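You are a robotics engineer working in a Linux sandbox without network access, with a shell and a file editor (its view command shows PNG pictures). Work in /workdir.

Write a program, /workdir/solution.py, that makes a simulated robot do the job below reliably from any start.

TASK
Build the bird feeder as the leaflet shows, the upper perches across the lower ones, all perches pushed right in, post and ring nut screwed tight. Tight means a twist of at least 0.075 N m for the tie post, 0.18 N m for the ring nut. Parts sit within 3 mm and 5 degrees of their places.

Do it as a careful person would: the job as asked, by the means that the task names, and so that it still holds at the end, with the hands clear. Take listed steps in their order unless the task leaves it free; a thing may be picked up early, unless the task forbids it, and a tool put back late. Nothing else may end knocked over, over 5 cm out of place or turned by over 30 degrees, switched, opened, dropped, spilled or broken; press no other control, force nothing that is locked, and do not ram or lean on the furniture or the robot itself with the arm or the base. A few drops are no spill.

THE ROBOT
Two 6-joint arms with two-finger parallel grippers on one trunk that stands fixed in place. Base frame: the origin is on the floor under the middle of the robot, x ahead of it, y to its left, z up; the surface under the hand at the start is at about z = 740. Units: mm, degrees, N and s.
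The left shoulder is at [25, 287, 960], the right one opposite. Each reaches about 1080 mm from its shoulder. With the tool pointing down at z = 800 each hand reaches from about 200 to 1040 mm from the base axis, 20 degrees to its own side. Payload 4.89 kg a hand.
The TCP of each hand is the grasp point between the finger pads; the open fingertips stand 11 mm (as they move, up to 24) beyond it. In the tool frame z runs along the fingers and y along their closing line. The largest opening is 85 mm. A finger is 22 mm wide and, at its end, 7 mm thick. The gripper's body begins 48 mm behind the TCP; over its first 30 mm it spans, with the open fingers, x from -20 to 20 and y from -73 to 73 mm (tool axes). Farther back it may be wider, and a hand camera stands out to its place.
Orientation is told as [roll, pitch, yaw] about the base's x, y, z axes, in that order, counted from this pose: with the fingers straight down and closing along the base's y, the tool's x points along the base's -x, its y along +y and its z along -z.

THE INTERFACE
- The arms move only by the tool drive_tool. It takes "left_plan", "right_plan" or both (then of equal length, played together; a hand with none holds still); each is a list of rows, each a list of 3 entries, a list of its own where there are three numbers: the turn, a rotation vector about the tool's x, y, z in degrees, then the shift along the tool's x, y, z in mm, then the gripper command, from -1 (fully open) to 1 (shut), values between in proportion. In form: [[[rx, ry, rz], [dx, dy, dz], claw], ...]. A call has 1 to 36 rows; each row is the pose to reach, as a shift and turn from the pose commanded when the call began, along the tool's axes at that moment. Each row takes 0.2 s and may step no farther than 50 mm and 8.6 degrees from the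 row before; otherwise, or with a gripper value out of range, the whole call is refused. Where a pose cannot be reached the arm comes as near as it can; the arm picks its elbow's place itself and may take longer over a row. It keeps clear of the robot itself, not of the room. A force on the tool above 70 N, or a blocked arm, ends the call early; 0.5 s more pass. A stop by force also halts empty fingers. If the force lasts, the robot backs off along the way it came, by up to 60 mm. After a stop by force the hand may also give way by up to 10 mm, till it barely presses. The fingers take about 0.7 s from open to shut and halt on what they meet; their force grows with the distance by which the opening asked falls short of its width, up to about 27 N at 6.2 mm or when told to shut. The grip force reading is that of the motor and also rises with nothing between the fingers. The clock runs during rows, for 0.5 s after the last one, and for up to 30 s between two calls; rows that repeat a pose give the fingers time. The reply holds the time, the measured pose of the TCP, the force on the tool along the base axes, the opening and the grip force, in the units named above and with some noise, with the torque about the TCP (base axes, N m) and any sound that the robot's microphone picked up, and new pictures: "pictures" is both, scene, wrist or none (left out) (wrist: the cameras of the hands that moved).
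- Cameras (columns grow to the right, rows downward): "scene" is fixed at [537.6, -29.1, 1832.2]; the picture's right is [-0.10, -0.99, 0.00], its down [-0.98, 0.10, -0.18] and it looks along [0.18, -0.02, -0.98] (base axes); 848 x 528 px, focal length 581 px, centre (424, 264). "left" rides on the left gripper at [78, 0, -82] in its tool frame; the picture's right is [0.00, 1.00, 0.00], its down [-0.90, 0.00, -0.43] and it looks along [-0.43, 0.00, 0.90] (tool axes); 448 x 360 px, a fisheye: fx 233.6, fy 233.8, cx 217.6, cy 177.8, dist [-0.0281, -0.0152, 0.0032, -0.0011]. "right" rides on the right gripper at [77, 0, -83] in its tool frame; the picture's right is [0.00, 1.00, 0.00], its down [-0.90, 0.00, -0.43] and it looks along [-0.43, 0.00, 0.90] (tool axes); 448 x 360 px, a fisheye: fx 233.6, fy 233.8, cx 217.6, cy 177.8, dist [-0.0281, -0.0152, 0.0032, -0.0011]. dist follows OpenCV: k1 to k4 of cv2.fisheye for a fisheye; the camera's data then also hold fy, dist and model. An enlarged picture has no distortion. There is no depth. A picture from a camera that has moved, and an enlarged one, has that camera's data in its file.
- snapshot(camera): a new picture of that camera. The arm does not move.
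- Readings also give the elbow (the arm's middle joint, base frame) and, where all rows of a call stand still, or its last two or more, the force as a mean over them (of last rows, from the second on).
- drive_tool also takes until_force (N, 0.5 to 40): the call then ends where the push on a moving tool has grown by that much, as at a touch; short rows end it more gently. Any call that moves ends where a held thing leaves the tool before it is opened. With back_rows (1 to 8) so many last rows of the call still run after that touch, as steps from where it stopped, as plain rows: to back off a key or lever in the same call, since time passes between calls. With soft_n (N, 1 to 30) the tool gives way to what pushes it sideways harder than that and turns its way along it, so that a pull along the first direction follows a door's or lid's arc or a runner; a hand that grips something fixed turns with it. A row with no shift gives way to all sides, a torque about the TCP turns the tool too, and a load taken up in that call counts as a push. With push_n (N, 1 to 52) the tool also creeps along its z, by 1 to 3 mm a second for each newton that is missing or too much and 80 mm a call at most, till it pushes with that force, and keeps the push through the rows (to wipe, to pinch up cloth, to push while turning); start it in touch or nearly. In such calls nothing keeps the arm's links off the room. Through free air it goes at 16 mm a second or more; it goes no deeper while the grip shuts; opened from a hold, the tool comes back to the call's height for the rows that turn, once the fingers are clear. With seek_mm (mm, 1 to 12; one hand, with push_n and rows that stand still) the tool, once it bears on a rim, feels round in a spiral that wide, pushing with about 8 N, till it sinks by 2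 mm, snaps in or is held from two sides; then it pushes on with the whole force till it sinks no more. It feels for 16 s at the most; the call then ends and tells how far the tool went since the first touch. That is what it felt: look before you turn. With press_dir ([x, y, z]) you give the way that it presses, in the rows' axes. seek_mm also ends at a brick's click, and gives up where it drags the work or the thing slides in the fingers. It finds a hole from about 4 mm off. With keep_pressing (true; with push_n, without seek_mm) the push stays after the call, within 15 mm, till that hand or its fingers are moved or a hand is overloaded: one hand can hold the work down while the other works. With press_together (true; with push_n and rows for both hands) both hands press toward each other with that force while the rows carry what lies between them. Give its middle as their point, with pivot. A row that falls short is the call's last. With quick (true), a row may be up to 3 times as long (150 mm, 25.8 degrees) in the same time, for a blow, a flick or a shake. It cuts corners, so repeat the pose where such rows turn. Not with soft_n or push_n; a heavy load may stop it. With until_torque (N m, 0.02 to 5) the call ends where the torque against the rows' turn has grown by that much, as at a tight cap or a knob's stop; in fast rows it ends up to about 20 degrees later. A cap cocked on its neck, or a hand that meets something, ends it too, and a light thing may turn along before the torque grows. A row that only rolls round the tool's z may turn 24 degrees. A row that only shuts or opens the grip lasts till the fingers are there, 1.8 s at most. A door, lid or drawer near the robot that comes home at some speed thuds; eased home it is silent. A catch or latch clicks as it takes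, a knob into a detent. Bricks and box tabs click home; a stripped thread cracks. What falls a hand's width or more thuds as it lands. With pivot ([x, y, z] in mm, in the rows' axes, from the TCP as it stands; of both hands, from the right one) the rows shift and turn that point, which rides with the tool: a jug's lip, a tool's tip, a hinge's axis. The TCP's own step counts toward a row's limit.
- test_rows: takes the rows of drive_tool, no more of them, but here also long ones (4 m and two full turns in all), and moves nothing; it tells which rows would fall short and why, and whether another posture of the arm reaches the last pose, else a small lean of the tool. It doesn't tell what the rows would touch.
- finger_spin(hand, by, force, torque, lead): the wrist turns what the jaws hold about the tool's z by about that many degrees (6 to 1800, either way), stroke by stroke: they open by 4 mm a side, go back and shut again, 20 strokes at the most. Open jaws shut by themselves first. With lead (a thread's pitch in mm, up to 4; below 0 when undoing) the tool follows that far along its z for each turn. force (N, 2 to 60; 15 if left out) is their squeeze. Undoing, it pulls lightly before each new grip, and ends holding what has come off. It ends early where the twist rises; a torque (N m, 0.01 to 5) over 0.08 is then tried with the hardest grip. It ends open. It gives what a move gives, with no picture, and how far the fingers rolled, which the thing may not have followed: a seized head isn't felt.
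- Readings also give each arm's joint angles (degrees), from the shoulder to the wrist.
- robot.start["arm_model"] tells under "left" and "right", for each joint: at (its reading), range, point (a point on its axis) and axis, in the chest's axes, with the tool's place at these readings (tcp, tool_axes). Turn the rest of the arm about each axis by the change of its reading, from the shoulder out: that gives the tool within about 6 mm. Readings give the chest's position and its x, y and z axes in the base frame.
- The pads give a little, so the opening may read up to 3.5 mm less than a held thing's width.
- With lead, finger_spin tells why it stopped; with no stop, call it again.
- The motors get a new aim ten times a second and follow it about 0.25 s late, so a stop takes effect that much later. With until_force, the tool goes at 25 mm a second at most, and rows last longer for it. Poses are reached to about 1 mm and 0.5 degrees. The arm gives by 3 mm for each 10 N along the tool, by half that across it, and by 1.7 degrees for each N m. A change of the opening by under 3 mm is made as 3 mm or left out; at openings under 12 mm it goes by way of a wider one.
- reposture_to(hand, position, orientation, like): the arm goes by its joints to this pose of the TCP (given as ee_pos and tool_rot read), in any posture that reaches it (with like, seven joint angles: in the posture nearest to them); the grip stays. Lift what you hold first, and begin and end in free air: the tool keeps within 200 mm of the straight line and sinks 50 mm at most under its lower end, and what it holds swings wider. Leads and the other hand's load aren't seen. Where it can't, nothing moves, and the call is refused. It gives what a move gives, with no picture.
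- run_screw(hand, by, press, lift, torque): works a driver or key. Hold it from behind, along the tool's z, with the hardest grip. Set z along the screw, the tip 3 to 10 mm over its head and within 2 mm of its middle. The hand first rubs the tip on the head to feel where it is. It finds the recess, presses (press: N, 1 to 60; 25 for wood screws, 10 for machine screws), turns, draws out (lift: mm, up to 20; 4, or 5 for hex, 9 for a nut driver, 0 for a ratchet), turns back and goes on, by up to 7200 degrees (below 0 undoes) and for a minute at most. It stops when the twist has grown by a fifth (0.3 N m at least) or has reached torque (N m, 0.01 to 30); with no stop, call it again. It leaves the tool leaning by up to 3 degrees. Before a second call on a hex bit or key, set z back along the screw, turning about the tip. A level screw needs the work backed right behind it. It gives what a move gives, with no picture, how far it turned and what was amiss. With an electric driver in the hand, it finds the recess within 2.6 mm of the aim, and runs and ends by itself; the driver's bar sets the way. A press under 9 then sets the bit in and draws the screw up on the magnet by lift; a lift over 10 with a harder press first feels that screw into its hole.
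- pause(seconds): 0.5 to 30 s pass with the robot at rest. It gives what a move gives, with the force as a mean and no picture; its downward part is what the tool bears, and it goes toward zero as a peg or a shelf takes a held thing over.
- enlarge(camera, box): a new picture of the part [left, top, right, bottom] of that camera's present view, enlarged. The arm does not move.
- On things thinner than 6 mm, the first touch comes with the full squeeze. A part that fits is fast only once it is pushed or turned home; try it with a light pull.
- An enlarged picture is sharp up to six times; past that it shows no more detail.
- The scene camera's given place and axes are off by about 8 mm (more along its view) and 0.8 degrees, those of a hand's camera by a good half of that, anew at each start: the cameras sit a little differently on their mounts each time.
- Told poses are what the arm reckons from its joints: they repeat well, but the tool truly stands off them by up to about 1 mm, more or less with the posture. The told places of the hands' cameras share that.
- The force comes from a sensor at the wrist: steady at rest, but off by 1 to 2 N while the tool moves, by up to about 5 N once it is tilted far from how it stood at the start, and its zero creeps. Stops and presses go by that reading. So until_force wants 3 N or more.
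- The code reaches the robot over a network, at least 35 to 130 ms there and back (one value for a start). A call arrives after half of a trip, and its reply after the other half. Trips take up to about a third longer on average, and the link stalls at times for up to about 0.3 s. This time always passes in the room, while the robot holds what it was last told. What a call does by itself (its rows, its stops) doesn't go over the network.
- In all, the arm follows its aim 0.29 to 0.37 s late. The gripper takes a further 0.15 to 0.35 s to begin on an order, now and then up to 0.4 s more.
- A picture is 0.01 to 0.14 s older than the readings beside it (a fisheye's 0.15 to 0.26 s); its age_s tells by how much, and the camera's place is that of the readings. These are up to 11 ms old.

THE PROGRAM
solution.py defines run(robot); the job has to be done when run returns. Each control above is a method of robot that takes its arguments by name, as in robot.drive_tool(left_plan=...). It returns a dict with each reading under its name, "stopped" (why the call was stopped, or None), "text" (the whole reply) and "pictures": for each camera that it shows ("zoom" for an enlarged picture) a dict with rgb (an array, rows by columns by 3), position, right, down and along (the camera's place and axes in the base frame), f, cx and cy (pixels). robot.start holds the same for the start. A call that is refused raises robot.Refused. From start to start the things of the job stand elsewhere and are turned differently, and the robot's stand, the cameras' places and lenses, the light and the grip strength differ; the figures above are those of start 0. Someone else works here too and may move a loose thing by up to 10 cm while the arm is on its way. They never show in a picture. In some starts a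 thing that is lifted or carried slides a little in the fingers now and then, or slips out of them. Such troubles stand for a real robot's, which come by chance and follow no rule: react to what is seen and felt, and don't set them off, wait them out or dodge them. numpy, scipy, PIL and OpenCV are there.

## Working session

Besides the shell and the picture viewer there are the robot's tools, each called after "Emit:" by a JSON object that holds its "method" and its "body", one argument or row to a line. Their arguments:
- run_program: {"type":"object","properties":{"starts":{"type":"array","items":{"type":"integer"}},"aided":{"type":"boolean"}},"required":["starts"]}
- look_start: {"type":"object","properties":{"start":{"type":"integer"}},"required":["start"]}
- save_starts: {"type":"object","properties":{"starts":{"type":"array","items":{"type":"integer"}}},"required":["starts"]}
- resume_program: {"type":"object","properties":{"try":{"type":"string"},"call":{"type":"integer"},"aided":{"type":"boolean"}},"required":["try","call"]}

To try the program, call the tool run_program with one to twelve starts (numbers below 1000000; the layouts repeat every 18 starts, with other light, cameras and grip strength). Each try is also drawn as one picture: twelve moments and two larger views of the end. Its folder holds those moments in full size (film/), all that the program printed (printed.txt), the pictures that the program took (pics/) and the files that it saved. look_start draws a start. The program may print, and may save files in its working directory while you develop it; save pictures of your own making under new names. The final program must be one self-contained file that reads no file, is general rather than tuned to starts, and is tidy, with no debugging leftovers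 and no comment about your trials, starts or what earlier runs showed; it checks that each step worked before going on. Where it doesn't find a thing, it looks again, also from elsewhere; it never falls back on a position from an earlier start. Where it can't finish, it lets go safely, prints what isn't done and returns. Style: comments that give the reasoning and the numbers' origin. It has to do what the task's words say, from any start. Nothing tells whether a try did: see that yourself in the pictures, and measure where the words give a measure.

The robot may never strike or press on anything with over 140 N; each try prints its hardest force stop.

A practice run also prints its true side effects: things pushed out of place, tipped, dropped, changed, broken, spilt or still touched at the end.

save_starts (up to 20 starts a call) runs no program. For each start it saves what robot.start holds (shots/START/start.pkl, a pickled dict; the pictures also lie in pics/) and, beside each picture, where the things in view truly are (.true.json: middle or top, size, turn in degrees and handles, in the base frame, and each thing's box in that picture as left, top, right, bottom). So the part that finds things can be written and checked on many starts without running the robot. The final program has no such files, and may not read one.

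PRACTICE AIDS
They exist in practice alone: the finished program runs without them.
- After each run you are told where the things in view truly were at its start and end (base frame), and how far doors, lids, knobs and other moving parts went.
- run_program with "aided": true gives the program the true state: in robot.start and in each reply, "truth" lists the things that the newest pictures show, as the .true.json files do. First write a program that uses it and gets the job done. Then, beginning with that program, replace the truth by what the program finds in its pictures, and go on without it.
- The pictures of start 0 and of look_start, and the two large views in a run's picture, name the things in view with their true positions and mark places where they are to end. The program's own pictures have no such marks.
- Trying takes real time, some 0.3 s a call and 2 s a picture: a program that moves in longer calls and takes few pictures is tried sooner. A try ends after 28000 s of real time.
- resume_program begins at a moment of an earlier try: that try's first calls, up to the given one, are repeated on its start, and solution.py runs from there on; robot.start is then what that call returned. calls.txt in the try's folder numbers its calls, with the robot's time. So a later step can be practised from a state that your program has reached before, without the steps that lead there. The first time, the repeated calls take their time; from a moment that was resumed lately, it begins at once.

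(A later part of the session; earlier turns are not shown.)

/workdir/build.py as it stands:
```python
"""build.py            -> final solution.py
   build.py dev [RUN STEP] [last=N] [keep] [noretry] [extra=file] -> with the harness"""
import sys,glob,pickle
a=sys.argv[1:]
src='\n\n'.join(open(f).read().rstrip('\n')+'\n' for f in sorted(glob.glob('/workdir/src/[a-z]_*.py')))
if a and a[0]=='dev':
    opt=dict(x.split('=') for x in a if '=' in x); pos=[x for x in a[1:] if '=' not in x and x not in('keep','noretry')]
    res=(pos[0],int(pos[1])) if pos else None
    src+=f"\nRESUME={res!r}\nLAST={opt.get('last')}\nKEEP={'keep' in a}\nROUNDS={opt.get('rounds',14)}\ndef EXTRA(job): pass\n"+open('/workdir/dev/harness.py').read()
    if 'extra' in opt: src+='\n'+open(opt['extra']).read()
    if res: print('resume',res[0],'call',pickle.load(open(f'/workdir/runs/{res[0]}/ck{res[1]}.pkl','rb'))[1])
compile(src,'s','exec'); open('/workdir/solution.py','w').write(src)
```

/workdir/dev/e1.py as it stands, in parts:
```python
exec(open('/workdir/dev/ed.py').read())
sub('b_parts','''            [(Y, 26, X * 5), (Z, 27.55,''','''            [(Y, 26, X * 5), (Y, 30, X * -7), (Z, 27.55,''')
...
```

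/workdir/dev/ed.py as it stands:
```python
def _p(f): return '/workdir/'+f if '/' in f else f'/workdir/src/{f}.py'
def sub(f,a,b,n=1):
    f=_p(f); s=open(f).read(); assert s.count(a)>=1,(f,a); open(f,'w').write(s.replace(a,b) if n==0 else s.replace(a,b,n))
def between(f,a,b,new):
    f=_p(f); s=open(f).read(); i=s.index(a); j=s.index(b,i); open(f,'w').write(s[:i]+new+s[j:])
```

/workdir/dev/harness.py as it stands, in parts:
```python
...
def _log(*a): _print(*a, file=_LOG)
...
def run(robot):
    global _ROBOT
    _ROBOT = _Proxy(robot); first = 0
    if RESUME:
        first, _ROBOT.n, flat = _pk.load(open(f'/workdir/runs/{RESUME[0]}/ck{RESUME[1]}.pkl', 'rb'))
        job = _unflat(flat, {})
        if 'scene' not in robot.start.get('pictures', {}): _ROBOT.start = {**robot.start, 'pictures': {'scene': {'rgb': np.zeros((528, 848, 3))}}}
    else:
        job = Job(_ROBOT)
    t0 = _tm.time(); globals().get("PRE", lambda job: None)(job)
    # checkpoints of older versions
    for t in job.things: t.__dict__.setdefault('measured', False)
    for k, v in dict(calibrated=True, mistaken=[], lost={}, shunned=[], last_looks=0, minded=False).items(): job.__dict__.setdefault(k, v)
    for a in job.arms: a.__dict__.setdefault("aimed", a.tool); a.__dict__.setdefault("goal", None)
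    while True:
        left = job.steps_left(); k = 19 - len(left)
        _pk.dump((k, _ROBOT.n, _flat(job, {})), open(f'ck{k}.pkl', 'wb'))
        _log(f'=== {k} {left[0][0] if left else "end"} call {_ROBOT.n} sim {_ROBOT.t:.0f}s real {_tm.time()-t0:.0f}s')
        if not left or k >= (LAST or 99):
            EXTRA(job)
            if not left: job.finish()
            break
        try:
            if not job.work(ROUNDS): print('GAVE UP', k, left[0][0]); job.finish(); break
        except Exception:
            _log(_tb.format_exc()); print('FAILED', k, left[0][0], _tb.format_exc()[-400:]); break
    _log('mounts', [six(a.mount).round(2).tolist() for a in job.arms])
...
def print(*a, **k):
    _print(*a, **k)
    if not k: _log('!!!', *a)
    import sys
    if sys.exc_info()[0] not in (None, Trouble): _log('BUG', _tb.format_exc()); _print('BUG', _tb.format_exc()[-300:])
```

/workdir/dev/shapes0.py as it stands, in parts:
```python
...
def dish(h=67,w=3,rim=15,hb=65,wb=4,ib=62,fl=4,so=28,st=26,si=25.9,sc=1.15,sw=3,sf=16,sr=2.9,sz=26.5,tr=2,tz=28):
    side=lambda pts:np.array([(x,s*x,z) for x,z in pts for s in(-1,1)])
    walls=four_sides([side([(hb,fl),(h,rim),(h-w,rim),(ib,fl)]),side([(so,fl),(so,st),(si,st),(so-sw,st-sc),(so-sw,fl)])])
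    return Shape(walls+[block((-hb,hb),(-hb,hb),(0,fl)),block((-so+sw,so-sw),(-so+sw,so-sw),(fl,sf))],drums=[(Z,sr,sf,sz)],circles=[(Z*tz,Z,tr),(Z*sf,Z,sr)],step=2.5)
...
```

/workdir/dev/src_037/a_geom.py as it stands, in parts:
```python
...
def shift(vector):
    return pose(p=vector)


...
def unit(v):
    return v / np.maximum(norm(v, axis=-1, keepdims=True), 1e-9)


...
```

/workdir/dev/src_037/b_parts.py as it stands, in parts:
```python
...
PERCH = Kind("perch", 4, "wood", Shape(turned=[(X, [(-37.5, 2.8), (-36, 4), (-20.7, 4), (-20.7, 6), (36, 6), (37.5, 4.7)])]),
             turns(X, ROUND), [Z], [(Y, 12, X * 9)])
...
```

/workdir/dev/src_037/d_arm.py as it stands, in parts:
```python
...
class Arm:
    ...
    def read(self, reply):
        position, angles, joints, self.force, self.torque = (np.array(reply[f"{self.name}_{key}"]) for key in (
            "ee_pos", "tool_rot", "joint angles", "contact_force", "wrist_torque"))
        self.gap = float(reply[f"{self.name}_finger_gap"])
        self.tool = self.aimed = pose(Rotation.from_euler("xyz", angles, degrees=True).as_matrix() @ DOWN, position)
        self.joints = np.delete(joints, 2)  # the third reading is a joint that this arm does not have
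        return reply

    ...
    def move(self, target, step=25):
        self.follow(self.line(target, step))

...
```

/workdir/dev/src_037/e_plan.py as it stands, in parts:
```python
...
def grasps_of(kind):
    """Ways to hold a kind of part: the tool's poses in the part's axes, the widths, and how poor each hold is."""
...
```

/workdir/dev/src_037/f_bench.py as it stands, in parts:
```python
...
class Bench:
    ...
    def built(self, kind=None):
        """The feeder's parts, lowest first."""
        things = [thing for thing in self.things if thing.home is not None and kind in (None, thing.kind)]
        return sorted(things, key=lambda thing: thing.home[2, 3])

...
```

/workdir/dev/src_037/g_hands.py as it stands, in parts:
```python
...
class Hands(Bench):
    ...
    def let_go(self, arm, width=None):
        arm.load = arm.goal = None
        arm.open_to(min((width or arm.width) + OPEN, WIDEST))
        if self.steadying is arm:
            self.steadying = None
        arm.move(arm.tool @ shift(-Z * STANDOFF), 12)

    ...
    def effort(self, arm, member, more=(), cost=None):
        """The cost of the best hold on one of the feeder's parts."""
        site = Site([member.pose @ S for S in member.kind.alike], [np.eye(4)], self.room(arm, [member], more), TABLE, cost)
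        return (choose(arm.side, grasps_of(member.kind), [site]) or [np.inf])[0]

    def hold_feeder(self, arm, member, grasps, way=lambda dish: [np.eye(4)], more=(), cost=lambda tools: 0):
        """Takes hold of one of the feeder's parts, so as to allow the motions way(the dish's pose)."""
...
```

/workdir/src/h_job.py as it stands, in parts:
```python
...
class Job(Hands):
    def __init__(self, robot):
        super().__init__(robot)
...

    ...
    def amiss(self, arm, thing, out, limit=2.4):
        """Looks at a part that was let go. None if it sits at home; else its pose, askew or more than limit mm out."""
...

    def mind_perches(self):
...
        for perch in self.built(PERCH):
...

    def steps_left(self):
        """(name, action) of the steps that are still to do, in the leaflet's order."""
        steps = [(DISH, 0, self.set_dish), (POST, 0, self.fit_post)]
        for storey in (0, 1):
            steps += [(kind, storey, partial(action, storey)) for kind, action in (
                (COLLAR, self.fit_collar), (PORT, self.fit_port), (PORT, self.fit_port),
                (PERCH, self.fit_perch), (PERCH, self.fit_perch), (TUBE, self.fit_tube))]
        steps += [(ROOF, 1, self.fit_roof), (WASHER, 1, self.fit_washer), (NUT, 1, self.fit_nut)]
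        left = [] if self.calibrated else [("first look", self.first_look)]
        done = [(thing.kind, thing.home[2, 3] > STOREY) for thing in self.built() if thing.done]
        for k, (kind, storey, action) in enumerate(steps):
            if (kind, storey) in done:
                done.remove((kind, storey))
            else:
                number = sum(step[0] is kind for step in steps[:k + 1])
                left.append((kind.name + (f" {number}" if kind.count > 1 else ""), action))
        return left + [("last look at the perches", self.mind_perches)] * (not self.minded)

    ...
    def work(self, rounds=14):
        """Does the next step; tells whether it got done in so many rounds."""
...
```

```bash
cd /workdir; W=170 ./lg 036_start116 18 | grep -E "===|check|!!!|PERCH OUT|until_force|finger_spin|Error" | sed -E 's/array//g' | awk '!(/PERCH OUT/ && p) {print} {p=/PERCH OUT/}' | cut -c1-150 | head -70
```

```text
=== 18 last look at the perches call 562 sim 1493s real
 check perch [(0.46, ([0.3, -0.2, 0.3, -0. , 0.1, -0.1])), (0.46, ([0.3, -0.2, 0.3, -0. , 0.1, -0.1])), (0.46, ([0.3, -0.7, 0.1, 0. , 0.1, -0. ]))]
 check perch [(0.4, ([-0.5, -0.2, 0.5, -0. , 0.6, 0.3])), (0.44, ([-0.7, -0.2, 0.5, -0. , 0.6, 0.4])), (0.47, ([-0.8, -1.4, 0.1, -0.1, 0.1, 2. ]))]
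 check perch [(0.53, ([-0.2, -0.1, 0.4, 0.1, 0. , 0.1])), (0.55, ([-0.1, -0.5, 0.4, 0.1, -0. , 0.1])), (0.56, ([0.2, -0.5, 0.5, -0.1, -0. , 0.7]))]
 check perch [(0.51, ([-0.3, -0.1, 0.7, 0.6, 0. , 0.3])), (0.61, ([-0.3, -1.4, 0.8, 0.6, 0. , 0.3])), (0.61, ([-1.1, -1.3, 0.5, 0.3, 0.1, 1.1]))]
=== 19 end call 576 sim 1522s real
 #583 1544s l 16 {'until_force': 5} p[608.2 -59.6 781.4] r[0. 48. -180.] F[-1.8 1.3 0.3] g22.9
 #585 PERCH OUT [-53. 0. -15.]
 #594 1579s r 16 {'until_force': 5} p[750.9 -66.8 788.2] r[34. 28. 16.] F[1.7 1. 1.4] g22.9
 #595 PERCH OUT [-53. 0. -16.]
 #603 1601s l 16 {'until_force': 5} p[677.6 7.9 868.6] r[-1. -48. -90.] F[-0.3 -1.4 -1.7] g22.3
 #604 PERCH OUT [-53. 1. -16.]
 #612 1624s r 16 {'until_force': 5} p[675.1 -123.5 868.7] r[0. 47. -90.] F[1.3 0.3 1.7] g23.2
 #613 PERCH OUT [-53. 1. -16.]
=== 20 pulled
 #617 PERCH OUT [-53. 1. -16.]
 check perch [(0.26, ([-0.1, -0.1, 0.2, 0. , 0.5, 0.1])), (0.38, ([4. , -0.1, 0. , 0. , 0.7, 0.1])), (0.28, ([-0.3, -0.8, 0. , -0. , 0.9, -0.6]))]
 #620 PERCH OUT [-53. 1. -16.]
 #625 1657s l 15 {'until_force': 5} p[608.7 -58. 782.2] r[0. 48. 180.] F[-1.6 1.5 0.2] g22.0
 #626 PERCH OUT [-53. 1. -16.]
 #627 1661s l 6 {'until_force': 4} p[613.1 -58. 782. ] r[0. 48. 180.] F[-4.4 1.1 0.2] g11.6
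 #628 PERCH OUT [-52. 1. -16.]
 check perch [(0.21, ([0. , -0.1, 0.3, -0. , 0.3, 0. ])), (0.33, ([2.8, -0.2, 0.1, 0. , 0.3, 0.1])), (0.23, ([0.3, -0.7, 0.1, -0. , 0.6, -0.6]))]
 #635 PERCH OUT [-52. 1. -16.]
 #640 1698s l 16 {'until_force': 5} p[612.2 -57.8 781.2] r[0. 48. 179.] F[-1.6 1.2 0.3] g22.3
 #641 PERCH OUT [-52. 0. -16.]
 #642 1701s l 6 {'until_force': 4} p[616. -57.8 781.3] r[0. 48. 179.] F[-0.6 0.4 0.2] g11.6 STOP: the force on the tool changed by as much as was aske
 #643 PERCH OUT [-51. 1. -15.]
 check perch [(0.23, ([0. , -0.1, 0.2, -0. , -0.1, -0.1])), (0.35, ([2. , -0.2, 0.1, 0. , -0. , 0. ])), (0.26, ([0.3, -0.9, -0.1, -0. , 0.2, -0.7]))]
 #650 PERCH OUT [-51. 1. -15.]
 check perch [(0.34, ([0. , -0.1, 0.4, -0. , 0.5, 0.2])), (0.39, ([-0.9, -0.2, 0.4, -0. , 0.5, 0.3])), (0.44, ([-1. , -1.2, 0. , -0.1, 0. , 1.9]))]
 #653 PERCH OUT [-51. 1. -15.]
 check perch [(0.48, ([0.1, -0.1, -0.3, 2.3, -0. , 0.8])), (0.59, ([0.3, -7.4, -0.9, 2.4, -0. , 0.4])), (0.61, ([-0.7, -7.4, -1.3, 2.5, -0. , 0.2]))]
 #656 PERCH OUT [-51. 1. -15.]
 #660 1747s l 16 {'until_force': 5} p[683.5 7.3 868.6] r[-0. -48. -90.] F[-0.3 -1.9 -1.3] g22.3
 #661 PERCH OUT [-51. 1. -15.]
 #662 1751s l 9 {'until_force': 4} p[683.9 -1.4 868.7] r[-1. -48. -90.] F[-0.1 0.4 -1.9] g11.6
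 #663 PERCH OUT [-51. 1. -15.]
 check perch [(0.28, ([0. , -0.1, 0.4, -0. , -0.1, -0.1])), (0.4, ([2.1, -0.1, 0.3, -0. , -0. , -0.1])), (0.4, ([2.1, 0. , 0.4, -0. , 0.2, -0.6]))]
 #669 PERCH OUT [-51. 1. -15.]
 check perch [(0.41, ([-0.1, -0.2, 0.5, -0. , 0.5, 0.3])), (0.45, ([-1.2, -0.3, 0.5, -0. , 0.5, 0.4])), (0.48, ([-1.2, -1.3, 0.1, -0.1, 0.2, 1.3]))]
 #672 PERCH OUT [-51. 1. -15.]
 check perch [(0.49, ([-0. , -0.1, -0.1, 0.7, -0. , 0.1])), (0.58, ([0.1, -5.4, -0.4, 0.9, 0. , -0.2])), (0.6, ([-1.4, -5.3, -0.9, 1.1, -0. , -0.6]))]
 #675 PERCH OUT [-51. 1. -15.]
 #679 1792s l 15 {'until_force': 5} p[684.8 1. 868.8] r[-0. -48. -91.] F[-0.1 -1.7 -1.4] g22.3
 #680 PERCH OUT [-51. 1. -15.]
 #681 1796s l 7 {'until_force': 4} p[684.6 -1. 869.2] r[-1. -48. -91.] F[-0.2 -1.4 -1.7] g11.6 STOP: the force on the tool changed by as much as was a
 #682 PERCH OUT [-51. 1. -15.]
 check perch [(0.27, ([-0. , -0.1, 0.3, -0. , 0.1, -0.1])), (0.39, ([2.3, -0.2, 0.2, -0. , 0.1, -0. ])), (0.4, ([2.2, -0.5, 0.1, -0. , 0.3, -0.4]))]
 #688 PERCH OUT [-51. 1. -15.]
 check perch [(0.39, ([0. , -0.2, 0.6, -0. , 0.5, 0.3])), (0.45, ([-1.1, -0.3, 0.6, -0. , 0.5, 0.3])), (0.48, ([-1.1, -1.3, 0.2, -0.1, 0.1, 1.5]))]
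 #691 PERCH OUT [-51. 1. -15.]
 check perch [(0.5, ([-0.2, -0.3, 0.5, 0.1, 0. , -0.1])), (0.55, ([-0.2, -3.9, 0.4, 0.2, 0. , -0.5])), (0.58, ([-1.3, -3.9, -0. , 0.4, 0. , -1. ]))]
 #694 PERCH OUT [-51. 1. -15.]
 #698 1836s l 16 {'until_force': 5} p[685.8 0.7 868.3] r[-0. -48. -91.] F[-0.4 -1.6 -1.7] g22.3
 #699 PERCH OUT [-51. 1. -15.]
 #700 1840s l 6 {'until_force': 4} p[685.4 -3.3 868.2] r[-0. -47. -91.] F[-0.3 0.6 -1.5] g11.6
 #701 PERCH OUT [-52. 1. -15.]
 check perch [(0.29, ([0. , -0.1, 0.1, -0. , -0.1, -0.1])), (0.41, ([2.2, -0.1, 0. , -0. , 0. , -0. ])), (0.42, ([2.2, -0.5, -0.1, -0. , 0.2, -0.6]))]
 #707 PERCH OUT [-52. 1. -15.]
 check perch [(0.39, ([-0.1, -0.3, 0.6, -0. , 0.6, 0.4])), (0.42, ([-1.2, -0.3, 0.6, -0. , 0.6, 0.4])), (0.46, ([-1.2, -1.4, 0.2, -0.1, 0.2, 1.5]))]
 #710 PERCH OUT [-52. 1. -15.]
 check perch [(0.51, ([-0.1, -0.3, 0.3, -0.1, 0. , -0.2])), (0.53, ([-0.1, -3.3, 0.2, 0.1, 0. , -0.5])), (0.56, ([-1.4, -3.2, -0.3, 0.2, 0. , -0.9]))]
 #713 PERCH OUT [-52. 1. -15.]
 #717 1882s l 16 {'until_force': 5} p[686.6 -3.2 868.6] r[0. -48. -91.] F[-1. -1.6 -1.6] g22.3
 #718 PERCH OUT [-52. 1. -15.]
 #719 1885s l 6 {'until_force': 4} p[686.1 -7.3 868.6] r[0. -48. -91.] F[-0.2 0.9 -1.2] g11.6
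 #720 PERCH OUT [-52. 2. -15.]
 check perch [(0.27, ([0. , -0.1, 0. , -0. , 0.1, -0. ])), (0.39, ([2. , -0.1, -0.1, -0. , 0.2, -0.1])), (0.29, ([0.1, -0.8, -0.2, -0. , 0.4, -0.6]))]
 #726 PERCH OUT [-52. 2. -15.]
```

```bash
cd /workdir && python3 - <<'E'
exec(open('/workdir/dev/ed.py').read())
between('h_job','''    def mind_perches(self):''','''    def steps_left(self):''','''    def mind_perches(self):
        """The perches sit loosely, so that later work can shake one outward; its step is then open again."""
        for perch in self.built(PERCH):
            # A square view is good to about a mm. What is left after another push may be that error.
            perch.done = self.amiss(None, perch, unit(perch.home[:3, 3] * [1, 1, 0]), 1.8 + .4 * self.last_looks) is None
        self.last_looks += 1
        self.minded = all(perch.done for perch in self.built(PERCH))

''')
sub('h_job','''        self.nudged, self.minded = [], False  # the perches pushed back at the end; whether all were then seen to be right in''',
'''        self.last_looks, self.minded = 0, False  # minded: all perches were seen to be right in after the last step''')
sub('dev/harness.py','nudged=[]','last_looks=0')
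E
cat > dev/x_pull.py <<'E'
def EXTRA(job):
    if not _os.getcwd().endswith('122'): return
    for perch, d in zip(job.built(PERCH), (3, 3.5, 7)):
        arm = min(job.arms, key=lambda a: job.effort(a, perch))
        job.hold_feeder(arm, perch, grasps_of(PERCH))
        arm.move(shift(unit((perch.middle - job.dish.middle) * [1, 1, 0]) * d) @ arm.tool); job.let_go(arm)
    job.minded = False; job.last_looks = 0; _log('=== 20 pulled')
    print(job.work())
E
python3 build.py dev extra=dev/x_pull.py; cp -r src dev/src_037
```

```text
(no output)
```

Emit:
{"method": "run_program", "body": {
  "starts": [122,123,111,114,118,110,124,150],
  "aided": true
}}

```text
start 122: the program ran to its end; ended at 489 s after 216 calls; force stops 0; side effects: none; picture: runs/037_start122/film.png
truly, at the start (base frame, mm): seed dish middle [903.0, 119.0, 754.0], turned -104.0 degrees; port collar middle [978.0, 445.0, 781.0], turned -17.0 degrees; feeding port middle [818.0, 391.0, 763.0], turned 119.0 degrees; perch middle [777.0, -119.0, 762.0], turned -90.0 degrees; feeding port middle [773.0, 405.0, 763.0], turned 180.0 degrees; perch middle [819.0, -119.0, 762.0], turned -90.0 degrees; seed tube middle [870.0, 485.0, 769.0], turned -138.0 degrees; port collar middle [980.0, 342.0, 781.0], turned 163.0 degrees; feeding port middle [778.0, 219.0, 754.0], turned -102.0 degrees; perch middle [861.0, -119.0, 762.0], turned -90.0 degrees; feeding port middle [924.0, 242.0, 763.0], turned -105.0 degrees; perch middle [903.0, -119.0, 762.0], turned -90.0 degrees; seed tube middle [836.0, 295.0, 769.0], turned -143.0 degrees; feeder roof middle [1004.0, -224.0, 767.0], turned -58.0 degrees; rain washer middle [840.0, -268.0, 753.0], turned -50.0 degrees;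 tie post middle [877.0, -279.0, 866.0], turned -90.0 degrees
truly, at the end (base frame, mm): seed dish middle [731.0, 40.0, 754.0], turned -48.0 degrees; port collar middle [978.0, 445.0, 781.0], turned -17.0 degrees; feeding port middle [818.0, 391.0, 763.0], turned 119.0 degrees; perch middle [777.0, -119.0, 762.0], turned -90.0 degrees; feeding port middle [773.0, 405.0, 763.0], turned -180.0 degrees; perch middle [819.0, -119.0, 762.0], turned -90.0 degrees; seed tube middle [870.0, 485.0, 769.0], turned -138.0 degrees; port collar middle [732.0, 40.0, 790.0], turned 132.0 degrees; feeding port middle [778.0, 219.0, 754.0], turned -102.0 degrees; perch middle [861.0, -119.0, 762.0], turned -90.0 degrees; feeding port middle [710.0, 65.0, 800.0], turned 132.0 degrees; perch middle [903.0, -119.0, 762.0], turned -90.0 degrees; seed tube middle [836.0, 295.0, 769.0], turned -143.0 degrees; feeder roof middle [1004.0, -224.0, 767.0], turned -58.0 degrees; rain washer middle [840.0, -268.0, 753.0], turned -50.0 degrees; tie post middle [731.0, 40.0, 873.0], turned 162.0 degrees
port 2: the feeder is not where it was
port 2: the left arm does not reach where it should go
port 2: the left arm does not reach where it should go
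port 2: the left arm does not reach where it should go
port 2: the left arm does not reach where it should go
port 2: the left arm does not reach where it should go
port 2: the left arm does not reach where it should go
port 2: the left arm does not reach where it should go
port 2: the left arm does not reach where it should go
port 2: the left arm does not reach where it should go
port 2: the left arm does not reach where it should go
port 2: the left arm does not reach where it should go
port 2: the left arm does not reach where it should go
port 2: the left arm does not reach where it should go
GAVE UP 5 port 2

start 123: the program ran to its end; ended at 1563 s after 638 calls; force stops 0; side effects: none; picture: runs/037_start123/film.png
truly, at the start (base frame, mm): seed dish middle [782.0, 47.0, 754.0], turned -98.0 degrees; port collar middle [928.0, 407.0, 778.0], turned -10.0 degrees; feeding port middle [704.0, 408.0, 763.0], turned 57.0 degrees; perch middle [682.0, -180.0, 762.0], turned -92.0 degrees; feeding port middle [821.0, 447.0, 763.0], turned 26.0 degrees; perch middle [724.0, -181.0, 762.0], turned -92.0 degrees; seed tube middle [770.0, 325.0, 769.0], turned 115.0 degrees; port collar middle [899.0, 305.0, 781.0], turned 124.0 degrees; feeding port middle [705.0, 255.0, 763.0], turned -82.0 degrees; perch middle [766.0, -183.0, 762.0], turned -92.0 degrees; feeding port middle [806.0, 185.0, 763.0], turned -42.0 degrees; perch middle [808.0, -184.0, 762.0], turned -92.0 degrees; seed tube middle [662.0, 170.0, 765.0], turned 86.0 degrees; feeder roof middle [963.0, -297.0, 763.0], turned -144.0 degrees; rain washer middle [724.0, -327.0, 753.0], turned 166.0 degrees; tie post middle [776.0, -343.0, 866.0], turned -92.0 degrees
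truly, at the end (base frame, mm): seed dish middle [693.0, 5.0, 754.0], turned -90.0 degrees; port collar middle [693.0, 5.0, 790.0], turned 0.0 degrees; feeding port middle [692.0, 38.0, 888.0], turned 90.0 degrees; perch middle [644.0, 5.0, 775.0], turned -179.0 degrees; feeding port middle [692.0, -28.0, 888.0], turned -90.0 degrees; perch middle [692.0, -44.0, 863.0], turned -90.0 degrees; seed tube middle [693.0, 5.0, 834.0], turned 0.0 degrees; port collar middle [692.0, 5.0, 878.0], turned -90.0 degrees; feeding port middle [726.0, 5.0, 800.0], turned 0.0 degrees; perch middle [692.0, 54.0, 863.0], turned 91.0 degrees; feeding port middle [660.0, 5.0, 800.0], turned 180.0 degrees; perch middle [742.0, 5.0, 775.0], turned 1.0 degrees; seed tube middle [693.0, 5.0, 922.0], turned 180.0 degrees; feeder roof middle [693.0, 5.0, 953.0], turned -180.0 degrees; rain washer middle [693.0, 5.0, 975.0], turned 122.0 degrees; tie post middle [693.0, 5.0, 873.0], turned 158.0 degrees
port 4: the port slipped out of the left hand

start 111: the program ran to its end; ended at 1507 s after 607 calls; force stops 0; side effects: none; picture: runs/037_start111/film.png
truly, at the start (base frame, mm): seed dish middle [805.0, 1.0, 754.0], turned -91.0 degrees; port collar middle [926.0, 395.0, 776.0], turned 50.0 degrees; feeding port middle [686.0, 369.0, 763.0], turned -108.0 degrees; perch middle [667.0, -194.0, 762.0], turned -84.0 degrees; feeding port middle [755.0, 207.0, 763.0], turned -26.0 degrees; perch middle [709.0, -190.0, 762.0], turned -84.0 degrees; seed tube middle [744.0, 306.0, 769.0], turned -94.0 degrees; port collar middle [932.0, 210.0, 777.0], turned -13.0 degrees; feeding port middle [642.0, 290.0, 763.0], turned 81.0 degrees; perch middle [751.0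, -185.0, 762.0], turned -84.0 degrees; feeding port middle [671.0, 410.0, 763.0], turned 92.0 degrees; perch middle [793.0, -181.0, 762.0], turned -84.0 degrees; seed tube middle [662.0, 127.0, 760.0], turned -171.0 degrees; feeder roof middle [911.0, -270.0, 767.0], turned -160.0 degrees; rain washer middle [717.0, -332.0, 753.0], turned 76.0 degrees; tie post middle [784.0, -342.0, 866.0], turned -84.0 degrees
truly, at the end (base frame, mm): seed dish middle [699.0, -8.0, 754.0], turned 90.0 degrees; port collar middle [700.0, -7.0, 790.0], turned -180.0 degrees; feeding port middle [698.0, 26.0, 888.0], turned 91.0 degrees; perch middle [698.0, 42.0, 863.0], turned 90.0 degrees; feeding port middle [699.0, -40.0, 888.0], turned -89.0 degrees; perch middle [700.0, -56.0, 863.0], turned -88.0 degrees; seed tube middle [699.0, -7.0, 922.0], turned -89.0 degrees; port collar middle [699.0, -7.0, 878.0], turned 91.0 degrees; feeding port middle [666.0, -8.0, 800.0], turned -180.0 degrees; perch middle [749.0, -7.0, 775.0], turned 1.0 degrees; feeding port middle [733.0, -7.0, 800.0], turned 0.0 degrees; perch middle [650.0, -8.0, 775.0], turned -179.0 degrees; seed tube middle [699.0, -7.0, 834.0], turned -90.0 degrees; feeder roof middle [699.0, -7.0, 953.0], turned -179.0 degrees; rain washer middle [699.0, -7.0, 975.0], turned 34.0 degrees; tie post middle [699.0, -8.0, 873.0], turned -106.0 degrees
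tube 1: a finger met something on its way in

start 114: the program ran to its end; ended at 1615 s after 624 calls; force stops 0; side effects: none; picture: runs/037_start114/film.png
truly, at the start (base frame, mm): seed dish middle [874.0, -126.0, 754.0], turned -97.0 degrees; port collar middle [910.0, 232.0, 781.0], turned -67.0 degrees; feeding port middle [761.0, 290.0, 763.0], turned -128.0 degrees; perch middle [721.0, -337.0, 762.0], turned -87.0 degrees; feeding port middle [844.0, 19.0, 754.0], turned -100.0 degrees; perch middle [763.0, -334.0, 762.0], turned -87.0 degrees; seed tube middle [801.0, 154.0, 769.0], turned -156.0 degrees; port collar middle [963.0, 59.0, 776.0], turned 79.0 degrees; feeding port middle [833.0, 271.0, 763.0], turned 22.0 degrees; perch middle [805.0, -332.0, 762.0], turned -87.0 degrees; feeding port middle [699.0, 214.0, 763.0], turned -114.0 degrees; perch middle [847.0, -330.0, 762.0], turned -87.0 degrees; seed tube middle [703.0, 64.0, 769.0], turned -132.0 degrees; feeder roof middle [983.0, -424.0, 767.0], turned -16.0 degrees; rain washer middle [788.0, -478.0, 753.0], turned 112.0 degrees; tie post middle [830.0, -490.0, 866.0], turned -87.0 degrees
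truly, at the end (base frame, mm): seed dish middle [714.0, -115.0, 754.0], turned 0.0 degrees; port collar middle [713.0, -114.0, 878.0], turned -90.0 degrees; feeding port middle [747.0, -114.0, 800.0], turned 0.0 degrees; perch middle [713.0, -65.0, 863.0], turned 89.0 degrees; feeding port middle [713.0, -147.0, 888.0], turned -90.0 degrees; perch middle [714.0, -163.0, 863.0], turned -89.0 degrees; seed tube middle [713.0, -114.0, 922.0], turned -180.0 degrees; port collar middle [714.0, -114.0, 790.0], turned 180.0 degrees; feeding port middle [713.0, -81.0, 888.0], turned 90.0 degrees; perch middle [664.0, -115.0, 775.0], turned -179.0 degrees; feeding port middle [681.0, -114.0, 800.0], turned 180.0 degrees; perch middle [763.0, -114.0, 775.0], turned 1.0 degrees; seed tube middle [713.0, -114.0, 834.0], turned 0.0 degrees; feeder roof middle [713.0, -114.0, 953.0], turned 0.0 degrees; rain washer middle [714.0, -115.0, 975.0], turned 37.0 degrees; tie post middle [714.0, -115.0, 873.0], turned 153.0 degrees
washer: the washer slipped out of the right hand

start 118: the program ran to its end; ended at 1504 s after 567 calls; force stops 0; side effects: none; picture: runs/037_start118/film.png
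truly, at the start (base frame, mm): seed dish middle [818.0, -130.0, 754.0], turned -53.0 degrees; port collar middle [895.0, 174.0, 781.0], turned 74.0 degrees; feeding port middle [694.0, 82.0, 763.0], turned -6.0 degrees; perch middle [726.0, -340.0, 762.0], turned -87.0 degrees; feeding port middle [736.0, 154.0, 763.0], turned 146.0 degrees; perch middle [768.0, -338.0, 762.0], turned -87.0 degrees; seed tube middle [808.0, 295.0, 769.0], turned 32.0 degrees; port collar middle [958.0, 21.0, 776.0], turned 177.0 degrees; feeding port middle [796.0, 186.0, 763.0], turned 46.0 degrees; perch middle [810.0, -336.0, 762.0], turned -87.0 degrees; feeding port middle [720.0, 7.0, 752.0], turned 74.0 degrees; perch middle [852.0, -334.0, 762.0], turned -87.0 degrees; seed tube middle [805.0, 32.0, 768.0], turned -46.0 degrees; feeder roof middle [929.0, -452.0, 767.0], turned -87.0 degrees; rain washer middle [759.0, -430.0, 753.0], turned -140.0 degrees; tie post middle [833.0, -495.0, 866.0], turned -87.0 degrees
truly, at the end (base frame, mm): seed dish middle [712.0, -146.0, 754.0], turned 0.0 degrees; port collar middle [712.0, -145.0, 790.0], turned 180.0 degrees; feeding port middle [710.0, -112.0, 888.0], turned 90.0 degrees; perch middle [710.0, -97.0, 863.0], turned 91.0 degrees; feeding port middle [679.0, -145.0, 800.0], turned 180.0 degrees; perch middle [711.0, -195.0, 863.0], turned -90.0 degrees; seed tube middle [711.0, -146.0, 834.0], turned 90.0 degrees; port collar middle [711.0, -146.0, 878.0], turned -90.0 degrees; feeding port middle [745.0, -146.0, 800.0], turned 0.0 degrees; perch middle [761.0, -146.0, 775.0], turned -1.0 degrees; feeding port middle [710.0, -179.0, 888.0], turned -90.0 degrees; perch middle [662.0, -145.0, 775.0], turned 179.0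 degrees; seed tube middle [711.0, -146.0, 922.0], turned 0.0 degrees; feeder roof middle [711.0, -146.0, 953.0], turned -90.0 degrees; rain washer middle [712.0, -146.0, 975.0], turned -50.0 degrees; tie post middle [712.0, -146.0, 873.0], turned 93.0 degrees

start 110: the program ran to its end; ended at 1673 s after 731 calls; force stops 0; side effects: none; picture: runs/037_start110/film.png
truly, at the start (base frame, mm): seed dish middle [777.0, -8.0, 754.0], turned -57.0 degrees; port collar middle [889.0, 382.0, 781.0], turned 89.0 degrees; feeding port middle [826.0, 309.0, 763.0], turned 51.0 degrees; perch middle [670.0, -218.0, 762.0], turned -90.0 degrees; feeding port middle [666.0, 387.0, 763.0], turned -159.0 degrees; perch middle [712.0, -218.0, 762.0], turned -90.0 degrees; seed tube middle [764.0, 288.0, 769.0], turned 102.0 degrees; port collar middle [900.0, 287.0, 781.0], turned 37.0 degrees; feeding port middle [671.0, 232.0, 763.0], turned 92.0 degrees; perch middle [754.0, -218.0, 762.0], turned -90.0 degrees; feeding port middle [711.0, 173.0, 763.0], turned -174.0 degrees; perch middle [796.0, -218.0, 762.0], turned -90.0 degrees; seed tube middle [818.0, 184.0, 769.0], turned -64.0 degrees; feeder roof middle [884.0, -348.0, 767.0], turned -104.0 degrees; rain washer middle [636.0, -322.0, 753.0], turned -115.0 degrees; tie post middle [770.0, -378.0, 866.0], turned -90.0 degrees
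truly, at the end (base frame, mm): seed dish middle [706.0, -19.0, 754.0], turned 0.0 degrees; port collar middle [706.0, -19.0, 790.0], turned -180.0 degrees; feeding port middle [707.0, 15.0, 888.0], turned 90.0 degrees; perch middle [657.0, -18.0, 775.0], turned 179.0 degrees; feeding port middle [707.0, -51.0, 888.0], turned -90.0 degrees; perch middle [708.0, -67.0, 863.0], turned -89.0 degrees; seed tube middle [707.0, -18.0, 922.0], turned 0.0 degrees; port collar middle [707.0, -18.0, 878.0], turned 90.0 degrees; feeding port middle [673.0, -19.0, 800.0], turned -180.0 degrees; perch middle [707.0, 31.0, 863.0], turned 90.0 degrees; feeding port middle [739.0, -18.0, 800.0], turned 0.0 degrees; perch middle [756.0, -19.0, 775.0], turned -1.0 degrees; seed tube middle [707.0, -18.0, 834.0], turned 0.0 degrees; feeder roof middle [706.0, -19.0, 953.0], turned -90.0 degrees; rain washer middle [706.0, -19.0, 975.0], turned -99.0 degrees; tie post middle [706.0, -19.0, 873.0], turned 106.0 degrees
ring nut: the feeder is not where it was
ring nut: the ring nut is not tight yet
ring nut: the ring nut is not tight yet

start 124: the program ran to its end; ended at 1636 s after 690 calls; force stops 0; side effects: none; picture: runs/037_start124/film.png
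truly, at the start (base frame, mm): seed dish middle [821.0, 45.0, 754.0], turned -115.0 degrees; port collar middle [860.0, 407.0, 781.0], turned -90.0 degrees; feeding port middle [676.0, 342.0, 763.0], turned -67.0 degrees; perch middle [660.0, -177.0, 762.0], turned -89.0 degrees; feeding port middle [805.0, 177.0, 760.0], turned -134.0 degrees; perch middle [702.0, -176.0, 762.0], turned -89.0 degrees; seed tube middle [765.0, 408.0, 769.0], turned 89.0 degrees; port collar middle [875.0, 332.0, 781.0], turned 101.0 degrees; feeding port middle [669.0, 432.0, 763.0], turned 127.0 degrees; perch middle [744.0, -176.0, 762.0], turned -89.0 degrees; feeding port middle [696.0, 188.0, 763.0], turned -112.0 degrees; perch middle [786.0, -175.0, 762.0], turned -89.0 degrees; seed tube middle [690.0, 248.0, 769.0], turned -91.0 degrees; feeder roof middle [860.0, -295.0, 767.0], turned -89.0 degrees; rain washer middle [768.0, -277.0, 753.0], turned 94.0 degrees; tie post middle [763.0, -335.0, 866.0], turned -89.0 degrees
truly, at the end (base frame, mm): seed dish middle [685.0, 14.0, 754.0], turned 8.0 degrees; port collar middle [686.0, 14.0, 878.0], turned -82.0 degrees; feeding port middle [691.0, -19.0, 888.0], turned -82.0 degrees; perch middle [693.0, -35.0, 863.0], turned -83.0 degrees; feeding port middle [682.0, 47.0, 888.0], turned 98.0 degrees; perch middle [679.0, 63.0, 863.0], turned 98.0 degrees; seed tube middle [686.0, 14.0, 834.0], turned -172.0 degrees; port collar middle [685.0, 14.0, 790.0], turned 8.0 degrees; feeding port middle [653.0, 10.0, 800.0], turned -172.0 degrees; perch middle [636.0, 7.0, 775.0], turned -171.0 degrees; feeding port middle [718.0, 19.0, 800.0], turned 8.0 degrees; perch middle [735.0, 21.0, 774.0], turned 7.0 degrees;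 seed tube middle [686.0, 14.0, 922.0], turned 98.0 degrees; feeder roof middle [686.0, 14.0, 953.0], turned 98.0 degrees; rain washer middle [685.0, 14.0, 975.0], turned -52.0 degrees; tie post middle [685.0, 14.0, 873.0], turned 85.0 degrees
last look at the perches: the feeder is not where it was
last look at the perches: the feeder is not to be seen

start 150: the program ran to its end; ended at 1613 s after 637 calls; force stops 0; side effects: none; picture: runs/037_start150/film.png
truly, at the start (base frame, mm): seed dish middle [874.0, -126.0, 754.0], turned -97.0 degrees; port collar middle [910.0, 232.0, 781.0], turned -67.0 degrees; feeding port middle [761.0, 290.0, 763.0], turned -128.0 degrees; perch middle [721.0, -337.0, 762.0], turned -87.0 degrees; feeding port middle [844.0, 19.0, 754.0], turned -100.0 degrees; perch middle [763.0, -334.0, 762.0], turned -87.0 degrees; seed tube middle [801.0, 154.0, 769.0], turned -156.0 degrees; port collar middle [963.0, 59.0, 776.0], turned 79.0 degrees; feeding port middle [833.0, 271.0, 763.0], turned 22.0 degrees; perch middle [805.0, -332.0, 762.0], turned -87.0 degrees; feeding port middle [699.0, 214.0, 763.0], turned -114.0 degrees; perch middle [847.0, -330.0, 762.0], turned -87.0 degrees; seed tube middle [703.0, 64.0, 769.0], turned -132.0 degrees; feeder roof middle [983.0, -424.0, 767.0], turned -16.0 degrees; rain washer middle [788.0, -478.0, 753.0], turned 112.0 degrees; tie post middle [830.0, -490.0, 866.0], turned -87.0 degrees
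truly, at the end (base frame, mm): seed dish middle [713.0, -113.0, 754.0], turned 180.0 degrees; port collar middle [714.0, -112.0, 878.0], turned 90.0 degrees; feeding port middle [680.0, -113.0, 800.0], turned 180.0 degrees; perch middle [665.0, -112.0, 775.0], turned 179.0 degrees; feeding port middle [715.0, -146.0, 888.0], turned -90.0 degrees; perch middle [714.0, -64.0, 863.0], turned 91.0 degrees; seed tube middle [714.0, -113.0, 922.0], turned 180.0 degrees; port collar middle [714.0, -113.0, 790.0], turned 0.0 degrees; feeding port middle [715.0, -79.0, 888.0], turned 90.0 degrees; perch middle [763.0, -113.0, 775.0], turned 1.0 degrees; feeding port middle [747.0, -113.0, 800.0], turned 0.0 degrees; perch middle [714.0, -162.0, 863.0], turned -91.0 degrees; seed tube middle [714.0, -113.0, 834.0], turned 180.0 degrees; feeder roof middle [714.0, -113.0, 953.0], turned 0.0 degrees; rain washer middle [713.0, -113.0, 975.0], turned 142.0 degrees; tie post middle [713.0, -113.0, 873.0], turned -26.0 degrees
ring nut: the ring nut is not tight yet
```

```bash
cd /workdir; ls; wc -l src/*.py; ls runs | tail -20; cat lg
```

```text
build.py
data
dev
lg
pics
runs
shots
solution.py
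src
start0
tab.py
   200 src/a_geom.py
    85 src/b_parts.py
   458 src/c_vision.py
   220 src/d_arm.py
   292 src/e_plan.py
   349 src/f_bench.py
   245 src/g_hands.py
   348 src/h_job.py
    10 src/i_run.py
  2207 total
030_start113
030_start115
030_start116
030_start119
030_start120
030_start121
031_start116
032_start116
033_start116
034_start116
035_start116
036_start116
037_start110
037_start111
037_start114
037_start118
037_start122
037_start123
037_start124
037_start150
#!/bin/bash
# lg RUN FROMSTEP [TOSTEP] : compact log
d=$(ls -d /workdir/runs/$1* | head -1)
awk -v a=$2 -v b=${3:-99} '/^=== /{on=($2>=a && $2<=b)} on' $d/log.txt | sed -E 's/; the commanded pose is now the measured one//g; s/stopped in row [0-9]+ \((left|right) hand\)/STOP/; s/ +/ /g; s/\[ /[/g; s/ [0-9.]+s$//' | cut -c1-${W:-200}
```

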